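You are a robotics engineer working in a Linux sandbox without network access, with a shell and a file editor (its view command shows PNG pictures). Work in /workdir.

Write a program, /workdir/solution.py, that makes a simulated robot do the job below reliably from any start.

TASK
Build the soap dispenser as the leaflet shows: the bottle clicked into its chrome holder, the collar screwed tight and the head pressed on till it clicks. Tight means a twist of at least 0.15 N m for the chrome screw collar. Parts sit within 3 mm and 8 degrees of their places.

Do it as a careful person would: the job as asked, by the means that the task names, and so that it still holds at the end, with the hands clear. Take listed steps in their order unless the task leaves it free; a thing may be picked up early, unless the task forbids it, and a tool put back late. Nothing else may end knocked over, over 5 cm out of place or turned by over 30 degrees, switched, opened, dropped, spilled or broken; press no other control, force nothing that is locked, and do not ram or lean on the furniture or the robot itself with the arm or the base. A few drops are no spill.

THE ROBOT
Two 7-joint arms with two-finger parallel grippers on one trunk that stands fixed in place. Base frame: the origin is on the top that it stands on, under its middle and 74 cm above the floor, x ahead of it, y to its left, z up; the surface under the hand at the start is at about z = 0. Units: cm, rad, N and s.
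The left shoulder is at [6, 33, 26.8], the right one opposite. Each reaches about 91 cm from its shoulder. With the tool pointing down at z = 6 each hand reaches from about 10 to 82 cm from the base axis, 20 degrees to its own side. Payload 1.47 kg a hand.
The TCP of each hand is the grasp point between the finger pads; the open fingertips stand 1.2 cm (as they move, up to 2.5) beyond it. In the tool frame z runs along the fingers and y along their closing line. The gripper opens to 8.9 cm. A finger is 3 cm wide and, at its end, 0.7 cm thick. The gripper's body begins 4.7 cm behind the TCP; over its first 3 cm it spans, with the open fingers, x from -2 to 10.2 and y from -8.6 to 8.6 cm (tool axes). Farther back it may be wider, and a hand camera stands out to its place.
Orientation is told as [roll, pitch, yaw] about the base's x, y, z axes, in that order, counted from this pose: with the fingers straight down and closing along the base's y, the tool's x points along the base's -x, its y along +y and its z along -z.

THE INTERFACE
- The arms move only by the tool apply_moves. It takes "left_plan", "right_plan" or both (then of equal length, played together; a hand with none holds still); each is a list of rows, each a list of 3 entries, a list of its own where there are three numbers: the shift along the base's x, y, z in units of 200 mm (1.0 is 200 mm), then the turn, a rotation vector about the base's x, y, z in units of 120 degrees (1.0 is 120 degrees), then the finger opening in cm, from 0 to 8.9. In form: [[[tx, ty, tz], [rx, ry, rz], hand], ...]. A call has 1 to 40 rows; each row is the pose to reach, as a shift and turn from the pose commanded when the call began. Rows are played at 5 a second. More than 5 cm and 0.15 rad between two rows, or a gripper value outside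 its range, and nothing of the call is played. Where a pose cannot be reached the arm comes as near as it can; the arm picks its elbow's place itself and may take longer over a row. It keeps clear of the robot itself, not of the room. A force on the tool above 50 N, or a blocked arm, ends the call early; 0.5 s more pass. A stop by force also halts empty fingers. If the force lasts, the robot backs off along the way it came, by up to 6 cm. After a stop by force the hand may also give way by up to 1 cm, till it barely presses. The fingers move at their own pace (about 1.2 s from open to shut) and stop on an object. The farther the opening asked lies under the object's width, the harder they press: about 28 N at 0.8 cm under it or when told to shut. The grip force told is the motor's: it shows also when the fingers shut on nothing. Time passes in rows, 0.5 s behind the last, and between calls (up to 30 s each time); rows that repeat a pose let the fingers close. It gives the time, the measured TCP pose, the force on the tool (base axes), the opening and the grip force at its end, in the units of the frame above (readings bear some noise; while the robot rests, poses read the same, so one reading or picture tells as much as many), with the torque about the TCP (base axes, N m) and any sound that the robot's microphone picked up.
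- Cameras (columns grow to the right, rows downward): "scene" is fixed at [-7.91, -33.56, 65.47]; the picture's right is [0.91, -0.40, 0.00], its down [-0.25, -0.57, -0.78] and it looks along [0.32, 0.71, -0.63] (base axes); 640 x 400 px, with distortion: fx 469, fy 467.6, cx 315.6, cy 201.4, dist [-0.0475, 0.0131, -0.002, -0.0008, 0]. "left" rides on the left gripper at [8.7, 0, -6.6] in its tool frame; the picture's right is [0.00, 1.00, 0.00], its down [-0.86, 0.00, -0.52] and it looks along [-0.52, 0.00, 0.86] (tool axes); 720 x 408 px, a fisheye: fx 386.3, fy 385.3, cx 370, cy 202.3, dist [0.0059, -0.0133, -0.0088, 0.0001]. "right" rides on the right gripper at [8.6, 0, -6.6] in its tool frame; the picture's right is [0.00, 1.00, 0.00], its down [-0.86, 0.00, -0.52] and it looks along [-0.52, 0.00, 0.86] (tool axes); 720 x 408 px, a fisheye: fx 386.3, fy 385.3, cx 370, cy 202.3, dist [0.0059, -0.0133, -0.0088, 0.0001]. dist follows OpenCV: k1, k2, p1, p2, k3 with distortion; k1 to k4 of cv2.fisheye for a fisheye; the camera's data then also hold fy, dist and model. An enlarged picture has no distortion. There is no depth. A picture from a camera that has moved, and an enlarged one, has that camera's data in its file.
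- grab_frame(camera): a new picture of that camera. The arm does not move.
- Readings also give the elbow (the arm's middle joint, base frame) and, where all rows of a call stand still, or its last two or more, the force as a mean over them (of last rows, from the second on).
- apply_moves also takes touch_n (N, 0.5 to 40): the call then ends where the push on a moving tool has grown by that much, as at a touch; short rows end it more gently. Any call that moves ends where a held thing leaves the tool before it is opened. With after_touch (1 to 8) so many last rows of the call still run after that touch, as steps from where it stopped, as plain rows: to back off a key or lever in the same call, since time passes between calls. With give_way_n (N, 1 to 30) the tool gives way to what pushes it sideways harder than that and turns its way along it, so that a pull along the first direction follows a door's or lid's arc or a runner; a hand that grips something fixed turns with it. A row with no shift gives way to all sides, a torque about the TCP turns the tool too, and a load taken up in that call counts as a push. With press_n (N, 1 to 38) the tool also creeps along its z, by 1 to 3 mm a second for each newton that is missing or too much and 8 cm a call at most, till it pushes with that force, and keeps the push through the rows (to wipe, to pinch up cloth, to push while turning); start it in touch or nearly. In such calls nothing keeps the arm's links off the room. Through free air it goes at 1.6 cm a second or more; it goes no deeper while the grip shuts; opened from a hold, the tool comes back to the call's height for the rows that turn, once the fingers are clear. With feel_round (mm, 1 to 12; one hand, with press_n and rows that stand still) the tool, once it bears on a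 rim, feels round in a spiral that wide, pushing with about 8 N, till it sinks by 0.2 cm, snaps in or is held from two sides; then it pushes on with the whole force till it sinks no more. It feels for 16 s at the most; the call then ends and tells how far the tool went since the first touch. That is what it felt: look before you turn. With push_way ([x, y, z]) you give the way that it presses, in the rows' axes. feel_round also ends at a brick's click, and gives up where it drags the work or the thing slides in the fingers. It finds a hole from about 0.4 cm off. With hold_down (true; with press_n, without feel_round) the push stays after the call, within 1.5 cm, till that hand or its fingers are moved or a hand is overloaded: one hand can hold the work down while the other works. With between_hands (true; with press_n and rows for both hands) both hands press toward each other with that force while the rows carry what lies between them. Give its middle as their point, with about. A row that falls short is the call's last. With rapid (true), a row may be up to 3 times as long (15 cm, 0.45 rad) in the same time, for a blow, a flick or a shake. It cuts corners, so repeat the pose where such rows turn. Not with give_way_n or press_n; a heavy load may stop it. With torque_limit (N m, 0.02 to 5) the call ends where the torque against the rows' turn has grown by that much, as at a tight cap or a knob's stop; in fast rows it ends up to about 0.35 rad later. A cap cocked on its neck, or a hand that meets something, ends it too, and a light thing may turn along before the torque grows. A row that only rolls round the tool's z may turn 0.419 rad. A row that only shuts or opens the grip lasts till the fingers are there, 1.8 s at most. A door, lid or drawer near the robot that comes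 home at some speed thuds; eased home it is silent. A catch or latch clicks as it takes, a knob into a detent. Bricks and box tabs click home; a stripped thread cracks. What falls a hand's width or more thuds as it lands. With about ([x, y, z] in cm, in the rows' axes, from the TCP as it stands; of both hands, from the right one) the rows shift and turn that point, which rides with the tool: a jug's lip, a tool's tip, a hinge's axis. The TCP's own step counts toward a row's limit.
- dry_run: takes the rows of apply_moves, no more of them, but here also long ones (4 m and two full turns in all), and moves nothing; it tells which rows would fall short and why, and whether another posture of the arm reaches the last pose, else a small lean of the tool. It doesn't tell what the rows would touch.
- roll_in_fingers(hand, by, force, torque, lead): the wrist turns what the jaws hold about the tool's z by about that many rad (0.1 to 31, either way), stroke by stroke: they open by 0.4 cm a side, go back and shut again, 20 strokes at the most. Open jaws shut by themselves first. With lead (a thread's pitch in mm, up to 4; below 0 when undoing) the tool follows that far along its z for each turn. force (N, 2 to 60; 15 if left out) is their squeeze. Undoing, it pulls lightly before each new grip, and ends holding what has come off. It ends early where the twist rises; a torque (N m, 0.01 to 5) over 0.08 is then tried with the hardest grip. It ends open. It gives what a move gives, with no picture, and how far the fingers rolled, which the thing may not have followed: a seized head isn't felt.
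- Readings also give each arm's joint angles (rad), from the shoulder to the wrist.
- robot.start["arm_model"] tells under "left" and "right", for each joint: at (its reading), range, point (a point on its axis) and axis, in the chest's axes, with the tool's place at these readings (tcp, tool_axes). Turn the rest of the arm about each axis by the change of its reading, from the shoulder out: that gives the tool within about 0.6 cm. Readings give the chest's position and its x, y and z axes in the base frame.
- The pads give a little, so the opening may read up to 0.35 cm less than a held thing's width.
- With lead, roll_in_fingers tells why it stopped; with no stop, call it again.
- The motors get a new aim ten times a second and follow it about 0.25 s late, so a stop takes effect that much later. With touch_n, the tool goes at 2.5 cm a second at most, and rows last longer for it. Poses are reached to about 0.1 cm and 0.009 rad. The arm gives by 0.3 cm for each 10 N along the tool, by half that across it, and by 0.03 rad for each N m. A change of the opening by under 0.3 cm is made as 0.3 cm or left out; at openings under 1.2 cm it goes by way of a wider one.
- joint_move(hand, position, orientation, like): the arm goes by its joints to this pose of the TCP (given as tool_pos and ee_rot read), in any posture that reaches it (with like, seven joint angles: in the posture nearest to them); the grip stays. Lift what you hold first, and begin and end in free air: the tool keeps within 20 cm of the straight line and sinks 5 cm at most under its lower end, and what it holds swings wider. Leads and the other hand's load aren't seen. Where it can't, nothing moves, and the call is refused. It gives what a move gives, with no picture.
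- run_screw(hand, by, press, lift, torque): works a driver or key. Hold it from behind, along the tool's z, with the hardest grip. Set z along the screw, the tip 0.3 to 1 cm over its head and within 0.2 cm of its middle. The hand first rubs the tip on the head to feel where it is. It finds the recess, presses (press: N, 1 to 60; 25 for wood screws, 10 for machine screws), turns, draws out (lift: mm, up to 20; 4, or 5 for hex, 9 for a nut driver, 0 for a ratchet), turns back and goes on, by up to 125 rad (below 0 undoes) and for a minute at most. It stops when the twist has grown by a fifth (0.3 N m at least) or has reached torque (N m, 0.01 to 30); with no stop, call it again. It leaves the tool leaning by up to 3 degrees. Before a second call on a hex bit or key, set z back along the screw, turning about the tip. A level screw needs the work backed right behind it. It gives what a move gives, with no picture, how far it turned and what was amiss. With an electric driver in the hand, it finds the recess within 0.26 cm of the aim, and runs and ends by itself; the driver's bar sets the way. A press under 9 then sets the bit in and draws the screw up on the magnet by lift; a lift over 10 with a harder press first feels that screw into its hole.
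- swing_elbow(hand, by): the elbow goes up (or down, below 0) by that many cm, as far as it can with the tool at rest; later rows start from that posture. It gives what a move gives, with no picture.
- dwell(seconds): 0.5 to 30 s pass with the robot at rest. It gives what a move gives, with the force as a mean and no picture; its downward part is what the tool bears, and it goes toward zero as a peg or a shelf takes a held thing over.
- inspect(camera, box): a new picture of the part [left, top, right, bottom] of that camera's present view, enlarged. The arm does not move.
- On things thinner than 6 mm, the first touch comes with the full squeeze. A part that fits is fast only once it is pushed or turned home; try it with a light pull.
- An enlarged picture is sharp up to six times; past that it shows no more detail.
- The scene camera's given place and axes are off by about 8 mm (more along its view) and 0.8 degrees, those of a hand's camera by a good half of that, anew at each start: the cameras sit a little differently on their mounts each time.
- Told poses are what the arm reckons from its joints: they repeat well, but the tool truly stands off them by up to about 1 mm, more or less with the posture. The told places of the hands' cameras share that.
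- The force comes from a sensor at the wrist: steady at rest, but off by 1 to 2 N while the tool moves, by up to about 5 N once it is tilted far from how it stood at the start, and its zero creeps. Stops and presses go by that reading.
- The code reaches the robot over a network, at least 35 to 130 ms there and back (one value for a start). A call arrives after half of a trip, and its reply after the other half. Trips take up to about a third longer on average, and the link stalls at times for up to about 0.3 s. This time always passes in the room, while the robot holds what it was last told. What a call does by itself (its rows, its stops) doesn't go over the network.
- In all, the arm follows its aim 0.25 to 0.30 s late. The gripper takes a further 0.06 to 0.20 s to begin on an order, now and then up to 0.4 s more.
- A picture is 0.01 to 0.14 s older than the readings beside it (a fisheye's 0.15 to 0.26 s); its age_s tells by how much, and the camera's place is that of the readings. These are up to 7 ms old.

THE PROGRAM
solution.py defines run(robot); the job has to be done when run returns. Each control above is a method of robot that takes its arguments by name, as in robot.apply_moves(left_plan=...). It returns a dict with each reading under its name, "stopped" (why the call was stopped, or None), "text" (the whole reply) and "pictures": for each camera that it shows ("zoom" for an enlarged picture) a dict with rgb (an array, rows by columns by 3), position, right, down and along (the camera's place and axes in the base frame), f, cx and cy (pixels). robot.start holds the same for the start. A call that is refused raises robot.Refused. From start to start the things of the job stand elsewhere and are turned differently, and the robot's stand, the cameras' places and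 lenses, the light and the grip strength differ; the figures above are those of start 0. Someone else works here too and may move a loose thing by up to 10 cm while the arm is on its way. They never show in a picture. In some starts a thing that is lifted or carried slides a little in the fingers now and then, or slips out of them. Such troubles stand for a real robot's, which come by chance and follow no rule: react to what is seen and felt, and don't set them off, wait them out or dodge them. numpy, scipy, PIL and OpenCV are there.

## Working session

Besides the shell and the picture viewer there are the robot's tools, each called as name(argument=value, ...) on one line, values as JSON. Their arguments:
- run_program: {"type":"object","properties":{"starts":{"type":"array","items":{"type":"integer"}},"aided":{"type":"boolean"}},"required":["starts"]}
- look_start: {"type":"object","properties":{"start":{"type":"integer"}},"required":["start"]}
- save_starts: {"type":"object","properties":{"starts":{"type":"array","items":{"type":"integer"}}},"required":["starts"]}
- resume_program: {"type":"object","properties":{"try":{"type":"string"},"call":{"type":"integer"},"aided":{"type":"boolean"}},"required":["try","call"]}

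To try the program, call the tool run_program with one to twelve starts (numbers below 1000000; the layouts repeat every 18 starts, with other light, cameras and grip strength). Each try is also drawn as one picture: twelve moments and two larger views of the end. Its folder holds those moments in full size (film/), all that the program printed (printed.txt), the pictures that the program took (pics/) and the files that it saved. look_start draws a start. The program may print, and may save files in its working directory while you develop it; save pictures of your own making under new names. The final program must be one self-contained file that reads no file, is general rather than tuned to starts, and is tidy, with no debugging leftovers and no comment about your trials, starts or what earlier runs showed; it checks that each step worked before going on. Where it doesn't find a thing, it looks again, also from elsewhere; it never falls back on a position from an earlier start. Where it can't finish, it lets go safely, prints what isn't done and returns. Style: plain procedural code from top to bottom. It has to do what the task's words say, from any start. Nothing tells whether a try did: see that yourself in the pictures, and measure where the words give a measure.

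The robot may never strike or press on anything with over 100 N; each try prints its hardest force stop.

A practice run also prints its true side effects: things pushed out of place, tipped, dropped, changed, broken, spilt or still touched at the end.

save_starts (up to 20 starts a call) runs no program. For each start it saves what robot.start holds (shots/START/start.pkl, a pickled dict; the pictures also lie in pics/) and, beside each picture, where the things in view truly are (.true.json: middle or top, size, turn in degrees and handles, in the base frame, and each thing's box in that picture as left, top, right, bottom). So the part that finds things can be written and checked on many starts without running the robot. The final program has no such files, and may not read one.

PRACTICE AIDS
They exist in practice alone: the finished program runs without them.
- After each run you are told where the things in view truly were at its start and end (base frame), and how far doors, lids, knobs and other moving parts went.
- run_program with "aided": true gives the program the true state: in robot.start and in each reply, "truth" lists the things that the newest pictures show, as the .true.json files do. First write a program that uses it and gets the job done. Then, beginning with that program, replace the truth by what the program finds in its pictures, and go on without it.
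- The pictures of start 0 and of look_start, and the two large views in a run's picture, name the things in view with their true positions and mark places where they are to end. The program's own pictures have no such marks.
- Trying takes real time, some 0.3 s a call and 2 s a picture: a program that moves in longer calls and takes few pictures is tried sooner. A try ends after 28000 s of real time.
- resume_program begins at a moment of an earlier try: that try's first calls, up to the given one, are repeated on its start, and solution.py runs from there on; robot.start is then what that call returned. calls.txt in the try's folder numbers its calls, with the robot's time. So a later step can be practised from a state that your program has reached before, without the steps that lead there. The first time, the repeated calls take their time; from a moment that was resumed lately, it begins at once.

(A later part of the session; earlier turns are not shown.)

```bash
cd /workdir; cat dev/src/h_handle.py
```

```text
# ---------------------------------------------------------------- close looks

def size_of(name):
    return length(SHAPES[name]["points"] - SHAPES[name]["height"] / 2 * UP).max()


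def look_past_hand(hand, point=None, half=0.0):
    """A picture in which all is marked that the hand and its load hide."""
    picture = cover_hand(look(hand, point, half))
    if held:
        cover(picture, put(inverse(mounts[hand]) @ held["pose"], SHAPES[held["name"]]["faces"]), 15)
    return picture


def is_clear(hand, path):
    """Whether the tool can follow these poses from where it is."""
    angles, reached = solve(hand, path, np.tile(joints(hand), (len(path), 1)))
    gaps = robot_gaps(hand, angles, state[hand + "_opening"], obstacles(hand), load_points(hand))
    return reached.all() and gaps.min() > min(0.5, 0.9 * gaps[0]) and in_reach(hand, path[-1], True)


def close_pictures(hand, name):
    """Two pictures of a thing: from here, and after a level step to where the camera is most nearly over it."""
    pictures, middle = [look_past_hand(hand)], middle_of(name, places[name])
    steps = np.mgrid[-12:13:2, -12:13:2, 0:1].reshape(3, -1).T
    cameras = shifted(tool(hand), steps) @ mounts[hand]
    merit = (matches(pictures[0], SHAPES[name], inverse(cameras) @ places[name], 1)[1]
             + 2 * unit(cameras[:, :3, 3] - middle)[:, 2] - 0.02 * abs(length(steps) - 6))
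    for step in steps[np.argsort(-merit)[:40:2]]:
        if is_clear(hand, shifted(tool(hand), np.linspace(STILL, step, 6))):
            glide(hand, shifted(tool(hand), step))
            break
    pictures.append(look_past_hand(hand, middle, size_of(name) + 2))
    for other in set(places) - {name, held.get("name")}:
        cover_thing(pictures, other)
    return pictures


def find_near(name, pictures):
    """Seeks a loose part where it was last seen, then farther round, and notes its place."""
    spot, usual = middle_of(name, places[name]), max(USUAL_SCORE[name], 0.4)
    found = [polished(name, places[name], pictures, 0.3, 0.1)]
    for reach, needed in ((3.5, 0.8), (13, 0.6)):
        if name in taken or name not in ON_BOARD:
            found.append(best_guess(name, pictures, spot[:2] - reach, spot[:2] + reach, 1.5))
        score, pose = max(found, key=lambda guess: guess[0])
        if score > needed * usual:
            places[name] = pose
            return
    refute(name, "is not where it was seen")


def refit_neighbours(name, pictures):
    for other in neighbours(name):
        places[other] = fit(other, places[other], pictures, [0.2, 0.2, 0, 0, 0, 0.04])


def neighbours(name):
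    """The loose parts within 4 cm of this one, the nearest first."""
    points = {other: put(places[other], SHAPES[other]["skin"]) for other in loose_parts()}
    gaps = {other: cdist(points[other], points[name]).min() for other in points if other != name}
    return [other for other in sorted(gaps, key=gaps.get) if gaps[other] < 4]


def loose_parts():
    return [name for name in PARTS if name in places and name not in built]


def refute(name, why):
    refuted.append((name, middle_of(name, places[name])))
    lose(name, why)


def lose(name, why):
    """Forgets the part's place, so that it is sought anew."""
    held.clear()
    taken.add(name)
    del places[name]
    raise RuntimeError(f"the {name} {why}")


# ---------------------------------------------------------------- taking and setting down

# part -> the tilts, in degrees, at which it may be set down, the best first; from a slant it falls upright
SET_DOWN = {"bottle": (90, 0), "seal": (0, 55), "chamber": (83,), "ball": (0,), "spring": (0, 90), "piston": (94,),
            "collar": (0, 30, 90), "head": (0, 74)}


def glide(hand, pose, step=2.0, **options):
    """A straight move that nothing should stop."""
    stopped = move(hand, pose, step, **options)
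    if stopped and not held and "left the tool" in stopped:
        stopped = move(hand, pose, step, **options)
    feel_load()
    if stopped:
        raise RuntimeError(stopped)


def feel_load():
    """Notices when the held part is no longer in the fingers. Over the dispenser it may have fallen into place."""
    if held and (state[held["hand"] + "_gripper_force"] < 4 or state[held["hand"] + "_opening"] < held["width"] - 0.4):
        name, places[held["name"]] = held["name"], tool(held["hand"]) @ held["pose"]
        if not on_dispenser(name):
            lose(name, "has slipped out of the fingers")
        held.clear()
        places[name] = in_dispenser(HEIGHTS[name][1])
        raise RuntimeError(f"the {name} has slipped out over the dispenser")


def on_dispenser(name):
    """Whether the part is the next to go in, and was last seen upright over the holder."""
    return (name == PARTS[len(built)] and name in taken and name in places and tilt(places[name]) < 0.5
            and length((middle_of(name, places[name]) - places["holder"][:3, 3])[:2]) < 1.5)


def back_off():
    """Returns a hand that is among the things to where it came from."""
    if state["way back"]:
        hand, pose = state["way back"]
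        state["way back"] = None
        glide(hand, pose, 1.0)


def park_both():
    back_off()
    for hand in SIDE:
        park(hand)


def nearest_to(pose, poses):
    return poses[abs(poses - pose)[:, :3, :3].sum((1, 2)).argmin()]


def close_in(name, plan):
    """Goes to the planned grasp by way of a close look; tells whether the part lies as the plan has it."""
    hand, opening = plan["hand"], plan["width"] + 1
    grip(hand, opening)
    if not travel(hand, shifted(plan["pose"], plan["way"]), plan["posture"]):
        return False
    pictures = close_pictures(hand, name)
    find_near(name, pictures)
    refit_neighbours(name, pictures)
    pose = nearest_to(plan["pose"], equal_poses(name, places[name]) @ inverse(plan["grasp"]))
    change, path = abs(pose - plan["pose"]), shifted(pose, np.linspace(STILL, plan["way"], 12))
    if change[:3, 3].max() > 1.5 or change[:3, :3].max() > 0.2 or hand_gaps(path, opening, obstacles(hand, name)).min() < 0.04:
        return False
    state["way back"] = hand, path[-1]
    glide(hand, path[-1])
    for k in (3, 1, 0):
        if move(hand, path[k], 0.4, touch_n=5) and move(hand, path[k], 0.1, touch_n=4):
            break
    if length((tool(hand) - pose)[:3, 3]) > 0.3:
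        raise RuntimeError(f"the hand met something on its way to the {name}")
    picture = look_past_hand(hand, middle_of(name, places[name]), size_of(name) + 1)
    return likeness(name, places[name][None], [picture], 0.15)[0] > 0.3 * USUAL_SCORE[name]


def pick_up(name, goals, free):
    """Lifts the part in a grasp that serves one of the goals; tells whether there is such a grasp."""
    for _ in range(6):
        park_both()
        plan = plan_grasp(name, goals, free)
        if not plan:
            return False
        if close_in(name, plan):
            break
    else:
        raise RuntimeError(f"the {name} does not lie as it seemed to")
    hand, width = plan["hand"], plan["width"]
    pose = nearest_to(plan["grasp"], inverse(tool(hand)) @ equal_poses(name, places[name]))
    grip(hand, max(width - SQUEEZE[name], 0.2))
    if abs(state[hand + "_opening"] - width + 0.05) > 0.25 or state[hand + "_gripper_force"] < 4:
        grip(hand, width + 1.0)
        refute(name, "is not between the fingers")
    held.update(hand=hand, name=name, width=width, pose=shifted(pose, -middle_of(name, pose) * Y))
    taken.add(name)
    note_load()
    start = tool(hand)
    for shift in plan["out"][[0, 6]]:
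        if shift.any() and move(hand, shifted(start, shift), 0.4, touch_n=10):
            feel_load()
            move(hand, start, 0.4, touch_n=10)
            let_go()
            raise RuntimeError(f"the {name} is caught on something")
    state["way back"] = hand, shifted(start, plan["out"][-1])
    back_off()
    return True


def load_picture():
    hand, name = held["hand"], held["name"]
    return cover_hand(look(hand, middle_of(name, tool(hand) @ held["pose"]), size_of(name) + 1.5))


def note_load():
    """Notes how the part lies in the fingers, and as the shape "load" those of its edges that show there."""
    hand, name = held["hand"], held["name"]
    picture = load_picture()
    pose = fit(name, tool(hand) @ held["pose"], [picture], [0.05, 0.05, 0.01, 0, 0, 0.02], 0.12)
    held["pose"], pose = inverse(tool(hand)) @ pose, to_camera(picture) @ pose
    points, normal, offset, weight = edge_offsets(picture, SHAPES[name], pose, 0.15)
    points[:, :2] += unit(normal) * (offset / length(normal) * points[:, 2] / picture["f"])[:, None]
    plain = weight >= min(0.6, np.median(weight))
    points, tangents = put(inverse(pose), points[plain]), unit(normal[plain] @ [Y, -X]) @ pose[:3, :3]
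    rays = points - inverse(pose)[:3, 3]
    SHAPES["load"] = dict(SHAPES[name], faces=np.zeros((0, 4, 3)), normals=np.zeros((0, 3)), points=points,
                          tangents=tangents, one=-rays, other=rays, flatness=0, sketches={})


def measure_load():
    """Finds how the part lies in the fingers now: it may have slid or swung between the pads."""
    name, before, axes = held["name"], held["pose"], tool(held["hand"])
    pictures, stiffness = [load_picture()], 50 if name in ("bottle", "ball") else 10

    def rate(tries, slack):
        slide = length(middle_of(name, tries) - middle_of(name, before))
        swing = length((tries - before)[:, :3, 2])
        return likeness("load", axes @ tries, pictures, slack) - 0.1 * np.sqrt(slide + stiffness * swing)

    changes = np.mgrid[-1.5:1.55:0.1, 0:1, -0.8:1.55:0.1, 0:1, -0.35:0.36:0.05, 0:1].reshape(6, -1).T
    tries = nudged(before, changes, SHAPES[name]["height"] / 2)
    spread = [0.1, 0.03, 0.1, 0, 0.1 / stiffness, 0]
    tries = np.array([before] + [inverse(axes) @ fit("load", axes @ pose, pictures, spread, 0.08, axes)
                                 for pose in tries[np.argsort(-rate(tries, 0.08))[:16:2]]])
    held["pose"] = tries[rate(tries, 0.025).argmax()]
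    if likeness("load", axes @ held["pose"][None], pictures, 0.025)[0] < 0.18:
        find_swung_load(pictures)
    if name == "head":
        held["pose"] = held["pose"] @ yawed(nozzle_turn(axes @ held["pose"], pictures))


def nozzle_turn(pose, pictures):
    """How far the head has spun about its own axis from that pose, if its nozzle is plainly seen."""
    angles = np.linspace(-0.6, 0.6, 121)
    scores = np.convolve(likeness("nozzle", pose @ yawed(angles), pictures, 0.07), [0.25, 0.5, 0.25], "same")
    return angles[(scores.clip(0.22) - 0.1 * np.sqrt(abs(angles))).argmax()]


def find_swung_load(pictures):
    """Seeks the held part by its whole shape, wherever it may have swung about the pads."""
    name, axes = held["name"], tool(held["hand"])
    pivot = put(inverse(held["pose"]), (fingertip(held["width"]) - 1) * UP[None])[0, 2]
    changes = np.mgrid[-2:2.1:0.2, 0:1, -1:2.1:0.2, 0:1, -1.6:1.61:0.08, 0:1].reshape(6, -1).T
    tries = axes @ nudged(held["pose"], changes, pivot)
    pose = fit(name, tries[likeness(name, tries, pictures, 0.2).argmax()], pictures, [0.2, 0.03, 0.2, 0, 0.1, 0], 0.2, axes)
    swung, unswung = likeness(name, np.array([pose, axes @ held["pose"]]), pictures, 0.06)
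    if swung > unswung + 0.1:
        held["pose"] = inverse(axes) @ pose
        note_load()


def carry(goals):
    """Brings the held part over the handiest of the goals and gives that one; None if none can be reached."""
    hand, name = held["hand"], held["name"]
    for _ in range(3):
        measure_load()
        _, pose, posture = landing(hand, name, held["width"] + 1, held["pose"], goals, obstacles(hand))
        if pose is None:
            break
        if travel(hand, shifted(pose, hover(name) * UP), posture):
            state["way back"] = hand, tool(hand)
            return pose @ held["pose"]
    return None


def let_go():
    hand, width = held["hand"], held["width"]
    places[held["name"]] = tool(hand) @ held["pose"]
    held.clear()
    grip(hand, width + 0.5)
    grip(hand, width + 1)


def set_down():
    """Puts the held part on an open stretch of the table: as it should rest, or else as it hangs in the fingers."""
    hand, name = held["hand"], held["name"]
    lowest = max(load_points(hand)[:, 2].max(), fingertip(held["width"]) + 0.2)
    rests = [resting(name, degrees) for degrees in SET_DOWN[name]] + [frame(lowest * UP, FINGERS_DOWN) @ held["pose"]]
    for rest in rests:
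        goal = carry(free_places(name, rest))
        if goal is not None:
            break
    else:
        raise RuntimeError(f"there is no room to set the {name} down")
    measure_load()
    pose = goal @ inverse(held["pose"])
    glide(hand, shifted(pose, 3 * UP))
    move(hand, shifted(pose, -0.1 * UP), 0.15, touch_n=3)
    feel_load()
    let_go()
    back_off()


def set_aside(name):
    """Moves a part to an open stretch of the table; tells whether a hand could get at it."""
    for degrees in SET_DOWN[name]:
        if pick_up(name, free_places(name, resting(name, degrees)), -9 if degrees else 0.2):
            set_down()
            return True
    return False


def blocks_holder(name):
    points = put(inverse(places["holder"]) @ places[name], SHAPES[name]["skin"])
    return abs(points[:, :2]).max(1).min() < 3.2


def gets_hemmed_in(name):
    """Whether a part lies so near the holder that it could not be taken any more when its turn comes."""
    now = dict(places)
    if length((middle_of(name, places[name]) - places["holder"][:3, 3])[:2]) > 14:
        return False
    places.update({earlier: in_dispenser(HEIGHTS[earlier][2]) for earlier in PARTS[:PARTS.index(name)]})
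    plan = plan_grasp(name, entry_poses(name), FREE_END[name])
    places.clear()
    places.update(now)
    return not plan


def clear_holder():
    """Sets aside the parts that lie in the holder, and those that the bottle would hem in."""
    for name in loose_parts():
        if name != "bottle" and blocks_holder(name) and not set_aside(name):
            study(name)
            if not set_aside(name):
                raise RuntimeError(f"no hand can get the {name} out of the holder")
    for name in loose_parts():
        park_both()
        if name != "bottle" and name not in ON_BOARD and state["mishaps"] < 5 and gets_hemmed_in(name):
            set_aside(name)


def fetch(name):
    """Takes up the part so that it can go in. What hinders that, or the part itself, is put elsewhere first."""
    for k in range(8):
        if pick_up(name, entry_poses(name), FREE_END[name]):
            return
        if k % 2 == 0:
            study(name)
        elif not any(set_aside(other) for other in [name] + neighbours(name)):
            break
    raise RuntimeError(f"no hand can get at the {name}")


def study(name):
    """Takes a nearer look at a loose part."""
    pictures = close_pictures(view(middle_of(name, places[name]), 28), name)
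    find_near(name, pictures)
    refit_neighbours(name, pictures)
```

```bash
cd /workdir; cat dev/src/a_basics.py dev/src/g_plan.py dev/tail.py
```

```text
"""Builds the soap dispenser: bottle, seal, chamber, ball, spring, piston, collar, head.

The parts are found by fitting the edges of their shapes to pictures of the hand cameras.
Grasps are chosen with a model of the arms and of everything that was seen on the table.
Lengths are in cm, angles in rad, forces in N. A pose is a 4 x 4 matrix.
"""
import re

import cv2
import numpy as np
from scipy.ndimage import distance_transform_edt
from scipy.sparse.csgraph import dijkstra
from scipy.spatial import cKDTree
from scipy.spatial.distance import cdist
from scipy.spatial.transform import Rotation

EYE = np.eye(4)
X, Y, UP = np.eye(3)
STILL, LEVEL = np.zeros(3), X + Y
FINGERS_DOWN = np.diag([-1.0, 1.0, -1.0])
SIDE = {"left": 1, "right": -1}
DEGREE = np.pi / 180

state = {}      # the robot, its latest readings and what it has heard
mounts = {}     # hand -> pose of its camera in the tool frame
places = {}     # thing -> its pose as last seen
openings = {}   # hand -> the opening last asked of it
held = {}       # hand, name and pose in the tool frame of the part being carried
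taken = set()   # parts that have been lifted from where they lay at first
built = []      # parts that are in the dispenser
refuted = []    # (part, spot) where a closer look did not show the part
trail = []      # (hand, joint angles) from which the arms have set out, or which they were sent to
shunned = []    # (hand, joint angles) that an arm was last sent to before a mishap
random = np.random.default_rng(0)


# ---------------------------------------------------------------- poses

def turn(vector):
    return Rotation.from_rotvec(vector).as_matrix()


def turn_vector(matrix):
    return Rotation.from_matrix(matrix).as_rotvec()


def length(v):
    return np.linalg.norm(v, axis=-1)


def unit(v):
    return v / (length(v)[..., None] + 1e-12)


def frame(position=(0, 0, 0), axes=EYE[:3, :3]):
    """A pose, or an array of poses."""
    position, axes = np.asarray(position, float), np.asarray(axes)
    pose = np.zeros(np.broadcast_shapes(position.shape[:-1], axes.shape[:-2]) + (4, 4))
    pose[..., :3, :3], pose[..., :3, 3], pose[..., 3, 3] = axes, position, 1
    return pose


def inverse(pose):
    axes = pose[..., :3, :3].swapaxes(-1, -2)
    return frame(-(axes @ pose[..., :3, 3:])[..., 0], axes)


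def put(pose, points):
    return points @ pose[..., :3, :3].swapaxes(-1, -2) + pose[..., None, :3, 3]


def shifted(pose, by):
    return frame(by) @ pose


def yawed(angles):
    return frame(axes=turn(np.multiply.outer(angles, UP)))


def nudged(pose, change, height=0.0):
    """The pose, shifted by change[:3] and turned by change[3:] about a point of its own z axis."""
    pivot = frame(height * UP)
    moved = pose @ pivot
    moved = frame(moved[..., :3, 3] + change[..., :3], turn(change[..., 3:6]) @ moved[..., :3, :3])
    return moved @ inverse(pivot)


def tilt(pose):
    return np.arccos(np.clip(pose[..., 2, 2], -1, 1))


# ---------------------------------------------------------------- choosing a grasp

# part -> the bands by which it may be gripped, the best first: low end, high end and width
BANDS = {"bottle": [(0.5, 8.5, 5.8)], "seal": [(0.6, 0.9, 3.8)], "chamber": [(7.3, 10.6, 2.22), (2.5, 5.6, 0.53)],
         "ball": [(0.5, 0.6, 1.1)], "spring": [(0.1, 2.5, 1.58)], "piston": [(1.8, 5.75, 1.0)],
         "collar": [(0.0, 2.35, 4.55)], "head": [(2.52, 2.66, 3.12), (0.1, 1.6, 1.69)]}

# part -> how far under its width the fingers are told to close
SQUEEZE = {"bottle": 0.8, "seal": 0.3, "chamber": 0.8, "ball": 0.5, "spring": 0.4, "piston": 0.8,
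           "collar": 0.85, "head": 0.8}

# part -> the height up to which the fingers must leave it free, so that it can go in
FREE_END = {"bottle": 3.9, "seal": 0.3, "chamber": 6.2, "ball": 0.0, "spring": 0.85, "piston": 2.3,
            "collar": -0.5, "head": -1.0}

# part -> heights of its lowest point: where it first meets the dispenser, where it is let go, and at home
HEIGHTS = {"bottle": (3.9, 0.6, 0.52), "seal": (11.9, 11.8, 11.32), "chamber": (12.2, 6.2, 1.53),
           "ball": (12.7, 12.7, 8.15), "spring": (12.55, 11.85, 8.5), "piston": (12.55, 10.6, 10.6),
           "collar": (17.4, 11.0, 10.3), "head": (17.4, 16.9, 16.27)}


def equal_poses(name, pose):
    """All poses in which the part looks as it does in this one, in steps of 15 degrees."""
    if name in ROUND:
        axis = UP if name == "ball" else pose[:3, 2] * (-1 if name == "spring" and pose[2, 2] < 0 else 1)
        level = unit(np.cross(axis, X) if abs(axis[2]) > 0.99 else np.cross(UP, axis))
        pose = frame(middle_of(name, pose) - axis * SHAPES[name]["height"] / 2, np.c_[np.cross(level, axis), level, axis])
    poses = pose @ yawed(np.arange(0, 360, {"head": 360, "bottle": 90}.get(name, 15)) * DEGREE)
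    if name == "spring" and tilt(pose) > 1:
        poses = np.concatenate([poses, poses @ frame(2.6 * UP, FINGERS_DOWN)])
    return poses


def holds(name, band, axes, free):
    """Poses of the part between the pads that leave its lower end free, and how firm each is."""
    low, high, width = band
    tip = fingertip(width)
    spots = np.mgrid[-4:4.1:0.125, 0:1, tip - 3:tip + 3.5:0.1].reshape(3, -1).T
    poses = frame(spots - axes[:, 2] * (low + high) / 2, axes)
    x, _, z = put(poses, np.outer(np.linspace(low, high, 30), UP)).T
    inset = np.minimum(1.46 - abs(x), 1.87 - abs(z - tip + 2))
    firm = ((inset > 0.08).mean(0) * max(1, (high - low) / 2.6)).clip(0, 1) * (inset.max(0) / 0.3).clip(0, 1)
    good = (firm > 0.3) & (put(inverse(poses), np.array([[-1.5, 0, tip], [1.5, 0, tip]]))[..., 2].min(1) > free)
    firm *= 0.75 + 0.25 * inset.max(0).clip(0, 1) - 0.05 * abs(x[inset.argmax(0), range(len(spots))])
    poses, firm = poses[good], firm[good]
    wider = SHAPES[name]["points"] @ axes.T
    wider = wider[abs(wider[:, 1]) > width / 2 + 0.05] * [1, 0, 1]
    x, _, z = (poses[:, None, :3, 3] + wider[spaced(wider, 0.15)]).T
    room = np.maximum(abs(x) - 1.5, z - tip).min(0, initial=0.3)
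    firm = (firm + room) * (room > 0.12)
    order = np.argsort(-firm)[:np.count_nonzero(firm)]
    order = order[np.sort(spaced(poses[order, :3, 3] * [0.3, 0, 1], 0.009 * np.sqrt(len(order))))]
    return poses[order], firm[order]


def lean(poses):
    """How far the fingers point away from straight down."""
    return np.pi - tilt(poses)


def worth_of(gap):
    return 1.5 * np.clip(gap, 0, 0.35) + 0.1 * np.clip(gap, 0, 1.5) - 9 * (gap < 0.1)


def grasps(name, band, goals, free, balls):
    """Rows (merit, tool pose, part in the tool frame) of the grasps that have room and can serve a goal."""
    width, own = band[2], with_radius(SHAPES[name]["skin"], 0)
    starts, found = equal_poses(name, places[name]), []
    balls = balls[length(balls[:, :3] - places[name][:3, 3]) < 30]
    for pitch, spin in np.mgrid[-130:131:10, 0:360:15 if name == "head" else 360].reshape(2, -1).T * DEGREE:
        axes = turn(-pitch * Y) @ FINGERS_DOWN @ turn(spin * UP)
        back = frame(axes=axes.T)
        here, there = (ends[(lean(ends @ back) < 1.6) & (abs((ends @ back)[:, 2, 1]) < 0.55)]
                       for ends in (starts, goals))
        poses, firm = holds(name, band, axes, free) if len(here) and len(there) else ((), ())
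        if not len(poses):
            continue
        room = 2 * hand_gaps(inverse(poses), width + 1, own, -99)
        merit = firm + room.clip(0, 0.35) - 0.4 * lean(there @ back).min() ** 2 + 0.2 * min(pitch, 0)
        merit -= 0.4 * abs(axes[1, 1]) * (name == "head")
        tools, merit = inverse(poses[room > 0.15]), merit[room > 0.15]
        for start in here:
            over_table = hand_gaps(start @ tools, width, own[:0])
            hope, best = merit + worth_of(over_table), (-3, 0)
            for k in np.argsort(-hope):
                if hope[k] > best[0] + 0.03:
                    gap = hand_gaps(start @ tools[k:k + 1], width + 1, balls)[0]
                    best = max(best, (min(hope[k], merit[k] + worth_of(gap)), k))
            if best[0] > -3:
                pose = start @ tools[best[1]]
                found.append((best[0] - 0.4 * lean(pose) ** 2, pose, inverse(tools[best[1]])))
    return sorted(found, key=lambda row: -row[0])[:400]


def clear_ways(hand, opening, pose, posture, grasp, balls, lifts):
    """Yields shifts along which the hand can leave a grasp, first up and then straight on, with the last posture."""
    back, axis = -pose[:3, 2], (pose @ grasp)[:3, 2]
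    out = unit((pose[:3, 3] - [6, 33 * SIDE[hand], 0]) * LEVEL)
    ways = unit(np.array([UP, UP + back, back, UP + 0.5 * out, UP + X, UP + axis, 0.2 * UP + axis, axis, UP - axis]))
    for lift in lifts:
        for way in ways[ways[:, 2] > 0.1]:
            shifts = lift * UP + np.outer([0, 0.5, 1, 1.5, 2, 3, 4, 5, 6, 7, 8], way)
            angles, reached = solve(hand, shifted(pose, shifts), np.tile(posture, (len(shifts), 1)))
            if reached.all() and robot_gaps(hand, angles, opening, balls).min() > 0.06:
                yield shifts, angles[-1]


def comes_free(name, shifts, balls):
    """Whether the part can follow these shifts from where it lies."""
    points, near = put(places[name], SHAPES[name]["skin"]), balls[length(balls[:, :3] - places[name][:3, 3]) < 25]
    gaps = np.array([(cdist(points + shift, near[:, :3]) - near[:, 3]).min(initial=9) for shift in (STILL, *shifts[2:])])
    return gaps[1:].min() > min(0.2, gaps[0] - 0.03 + 0.1 * (gaps[0] < 0.1)) and gaps[-1] > 0.6


def hover(name):
    """How far above the place where it is let go a part is brought first."""
    return HEIGHTS[name][0] - HEIGHTS[name][1] + 4


def landing(hand, name, opening, grasp, goals, balls):
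    """The handiest of the goals for a part that is held so: its cost, the tool's pose there and the posture above."""
    poses = goals @ inverse(grasp)
    above, strain = postures(hand, shifted(poses, hover(name) * UP))
    below, reached = solve(hand, poses, above)
    strain = np.where(reached, strain + 0.02 * length(above - joints(hand)), np.inf)
    best = np.inf, None, None
    for k in np.argsort(strain):
        if strain[k] < best[0]:
            gap = robot_gaps(hand, np.linspace(below[k], above[k], 3), opening, balls)
            cost = strain[k] + (0.4 - gap[0]).clip(0) + 0.4 * (2 - gap[2]).clip(0)
            if gap.min() > 0.08 and cost < best[0] and in_reach(hand, poses[k]):
                best = cost, poses[k], above[k]
    return best


def best_plan(name, width, rows, goals):
    """The best of these grasps by which either hand can bring the part to one of the goals, or None."""
    balls, opening = {hand: obstacles(hand, name) for hand in SIDE}, width + 1
    own, options, plans = with_radius(put(places[name], SHAPES[name]["skin"]), 0), [], []
    for hand in SIDE if rows else ():
        angles, strain = postures(hand, np.array([row[1] for row in rows]))
        merits = np.array([row[0] for row in rows]) - 0.25 * (strain + 0.03 * length(angles - joints(hand)))
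        order = np.argsort(-merits)[:np.isfinite(merits).sum()]
        options += [(merits[k], hand, angles[k], *rows[k][1:]) for k in (*order[:40], *order[40::7])]
    for merit, hand, posture, pose, grasp in sorted(options, key=lambda option: -option[0]):
        if robot_gaps(hand, posture[None], opening, balls[hand])[0] < 0.06:
            continue
        setting = hand, opening, pose, posture, grasp, balls[hand]
        way, above = next(((shifts[-1], end) for shifts, end in clear_ways(*setting, [0])
                           if hand_gaps(shifted(pose, shifts), opening, own).min() > 0.05), (None, None))
        out = next((shifts for shifts, _ in clear_ways(*setting, [0, 0.7]) if comes_free(name, shifts, balls[hand])), None)
        if way is not None and out is not None and in_reach(hand, pose) and in_reach(hand, shifted(pose, way)):
            cost = landing(hand, name, opening, grasp, goals, balls[hand])[0]
            if cost < np.inf and travel(hand, shifted(pose, way), above, rehearse=opening):
                plans.append(dict(merit=merit - 0.25 * cost, hand=hand, width=width, pose=pose, grasp=grasp,
                                  way=way, posture=above, out=out))
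        if len(plans) == 3:
            break
    return max(plans, key=lambda plan: plan["merit"], default=None)


def plan_grasp(name, goals, free):
    """A plan to bring the part to one of the goals, or None. Firm grasps come first, then roomier ones."""
    best = None
    for band in BANDS[name]:
        for margin in (0, 0.5):
            rows = grasps(name, band, goals, free, obstacles(None, name) + [0, 0, 0, margin])
            plan = best_plan(name, band[2], rows, goals)
            if plan and (not best or plan["merit"] > best["merit"] + 0.3):
                best = plan
            if best and best["merit"] > 0:
                return best
    return best


def in_dispenser(height):
    """The pose of a part at that height over the holder, the head's nozzle toward the robot."""
    poses = shifted(places["holder"], height * UP) @ yawed(np.arange(4) * np.pi / 2)
    return poses[poses[:, 0, 1].argmax()]


def entry_poses(name):
    return equal_poses(name, in_dispenser(HEIGHTS[name][1]))


def free_places(name, rest):
    """Poses of the part at that rest on a few open stretches of the table, its top never toward the leaflet."""
    low, high = work_area(18)
    spots = np.mgrid[20:high[0]:2, low[1]:high[1]:2, 0:1].reshape(3, -1).T * 1.0
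    balls = np.vstack([obstacles(None, name), with_radius(in_dispenser(15)[:3, 3], 3)])
    room = (cdist(spots[:, :2], balls[:, :2]) - balls[:, 3] - 0.5 * balls[:, 2].clip(0, 22)).min(1)
    spots = spots[np.argsort(0.03 * length(spots - places[name][:3, 3]) - room.clip(0, 10))]
    spots = [spots[0], spots[(length(spots - spots[0]) > 20).argmax()]]
    poses = yawed(np.arange(12) * np.pi / 6) @ rest
    if tilt(rest) > 0.1:
        poses = np.concatenate([poses, poses @ yawed(np.pi)])
    return np.concatenate([shifted(poses[poses[:, 0, 2] < 0.3], spot + 0.05 * UP) for spot in spots])




# ---- development logging
import pickle, sys, time, traceback
np.set_printoptions(precision=2, suppress=True, linewidth=250)
_log = open("log.txt", "w")
_d = dict(n=0, shots=[], truth={}, t0=time.time())
def say(*a):
    print(f"[{_d['n']}]", *a, file=_log, flush=True)
def _who():
    return [f.name for f in traceback.extract_stack() if f.filename.endswith("solution.py") and not f.name.startswith(("_", "<"))]
def _centre(name, pose):
    p = SHAPES[name]["points"]
    return put(pose, ((p.max(0) + p.min(0)) / 2)[None])[0]
def _vs(name, pose):
    t = _d["truth"].get(name)
    s = f"{name} at {_centre(name, pose)} tilt {np.degrees(tilt(pose)):.1f}"
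    return s + (f" | TRUE {t['centre']} tilt {t['tilt']} yaw {t['yaw']} (call {t['n']}) err {_centre(name, pose) - t['centre']}" if t else "")
class _Robot:
    def __init__(self, robot):
        self.r, self.start, self.Refused = robot, robot.start, robot.Refused
    def __getattr__(self, control):
        def _f(**k):
            _d["n"] += 1
            try:
                r = getattr(self.r, control)(**k)
            except self.Refused as e:
                say("  REFUSED", control, str(e)[:200]); raise
            if control == "dry_run":
                if "every row is in reach" not in r["text"]: say("  . dry", r["text"][:260].replace("\n", " "))
                return r
            for t in r.get("truth") or ():
                nm = t["name"].split()[-1]; old = _d["truth"].get(nm)
                if old and nm in PARTS + ("board",) and nm not in taken and length(np.subtract(old["centre"], t["centre"])) > 0.25:
                    say("MOVED", nm, old["centre"], "->", t["centre"], "since call", old["n"])
                _d["truth"][nm] = dict(t, n=_d["n"])
            if control != "inspect":
                h = k.get("hand") or ("left" if "left_plan" in k else "right")
                opts = {a: b for a, b in k.items() if a in ("touch_n", "press_n", "torque_limit")}
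                say("  .", "/".join(_who()[-4:-1]), h[0], r[h + "_tool_pos"], "F", r[h + "_force"], "Mz", r[h + "_moment"][2], "o", r[h + "_opening"],
                    r[h + "_gripper_force"], opts or "", (r["stopped"] or "")[:75].replace("the force on the tool changed by as much", "TOUCH"), "HEARD " + r["heard"] if r.get("heard") else "")
            return r
        return _f
def _wrap(name, after):
    f = globals()[name]
    def _g(*a, **k):
        t = time.process_time()
        r = f(*a, **k)
        s = after(r, *a)
        if s: say(name, s, f"({time.process_time() - t:.0f}s)")
        return r
    globals()[name] = _g
def _shot(p, hand, *a):
    _d["shots"].append(dict(n=_d["n"], who=_who(), png=cv2.imencode(".jpg", p["rgb"], [cv2.IMWRITE_JPEG_QUALITY, 98, cv2.IMWRITE_JPEG_SAMPLING_FACTOR, cv2.IMWRITE_JPEG_SAMPLING_FACTOR_444])[1], f=p["f"], cx=float(p["centre"][0] + .5), cy=float(p["centre"][1] + .5), hand=hand,
                            tool=p["tool"], opening=p["opening"], places=dict(places), held=dict(held), mounts=dict(mounts), built=list(built), truth=dict(_d["truth"]),
                            taken=set(taken), openings=dict(openings), load=SHAPES.get("load"), refuted=list(refuted), state={k: (list(v) if k == "sounds" else v) for k, v in state.items() if k not in ("robot", "pictures", "lenses", "text")}))
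_wrap("look", _shot)
_wrap("fit_mount", lambda r, h, p: f"{h} {r:.2f}")
_wrap("survey", lambda r: "".join("\n      " + _vs(n, places[n]) for n in places if n != "stand") + f"\n      bags {len(state['bags'])}")
_wrap("plan_grasp", lambda p, n, g, f: f"{n} goalz {g[0, 2, 3]:.1f} " + (f"{p['hand']} pitch {np.degrees(np.arctan2(p['grasp'][0, 2], -p['grasp'][2, 2])):.0f} width {p['width']} merit {p['merit']:.2f} at {p['pose'][:3, 3]} way {p['way']}" if p else "NONE"))
_wrap("find_near", lambda r, n, P: f"score {likeness(n, places[n][None], P, 0.08)[0]:.2f} " + _vs(n, places[n]))
_wrap("close_in", lambda r, n, p: f"{n} {r} last score {_d.get('last')}")
_wrap("likeness", lambda r, *a: _d.update(last=r[:2].round(2)))
_wrap("measure_load", lambda r: f"scores {_d.get('last')} in tool {middle_of(held['name'], held['pose'])} " + _vs(held["name"], tool(held["hand"]) @ held["pose"]))
_wrap("note_load", lambda r: f"in tool {middle_of(held['name'], held['pose'])} " + _vs(held["name"], tool(held["hand"]) @ held["pose"]))
_wrap("aim", lambda r, h, n: f"score {_d.get('last')} spot {r} " + _vs(n, places[n]))
_wrap("see_on_dispenser", lambda r, h, n: f"score {_d.get('last')} " + _vs(n, places[n]))
_wrap("nozzle_turn", lambda r, p, P: f"{np.degrees(r):.1f} yaw {np.degrees(np.arctan2(p[1, 0], p[0, 0]) + r):.1f}")
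_wrap("comb_table", lambda r, n: _vs(n, places[n]))
_wrap("bore_shows", lambda r: f"{r} {_d.get('last')}")
_wrap("find_swung_load", lambda r, P: f"{_d.get('last')}")
_wrap("lower", lambda r, *g: f"{held['name']} {r} bottom {(tool(held['hand']) @ held['pose'])[:3, 3]}")
_wrap("press_on", lambda r, *a: f"top {r:.2f} clicks {clicks()} pops {state['sounds'].count('pop')}")
_wrap("build_in", lambda r, n: f"===== {n} DONE t={state['t']} real={time.time() - _d['t0']:.0f} clicks {clicks()} pops {state['sounds'].count('pop')}")
_run, _print = run, print
def print(*a, **k):
    if "file" not in k: say("PRINT", *a)
    _print(*a, **k)
def run(robot):
    try:
        _run(_Robot(robot))
    except BaseException:
        say(traceback.format_exc()); raise
    finally:
        say("END cpu", round(time.process_time()), "real", round(time.time() - _d["t0"]))
        pickle.dump(_d["shots"], open("shots.pkl", "wb"))
```

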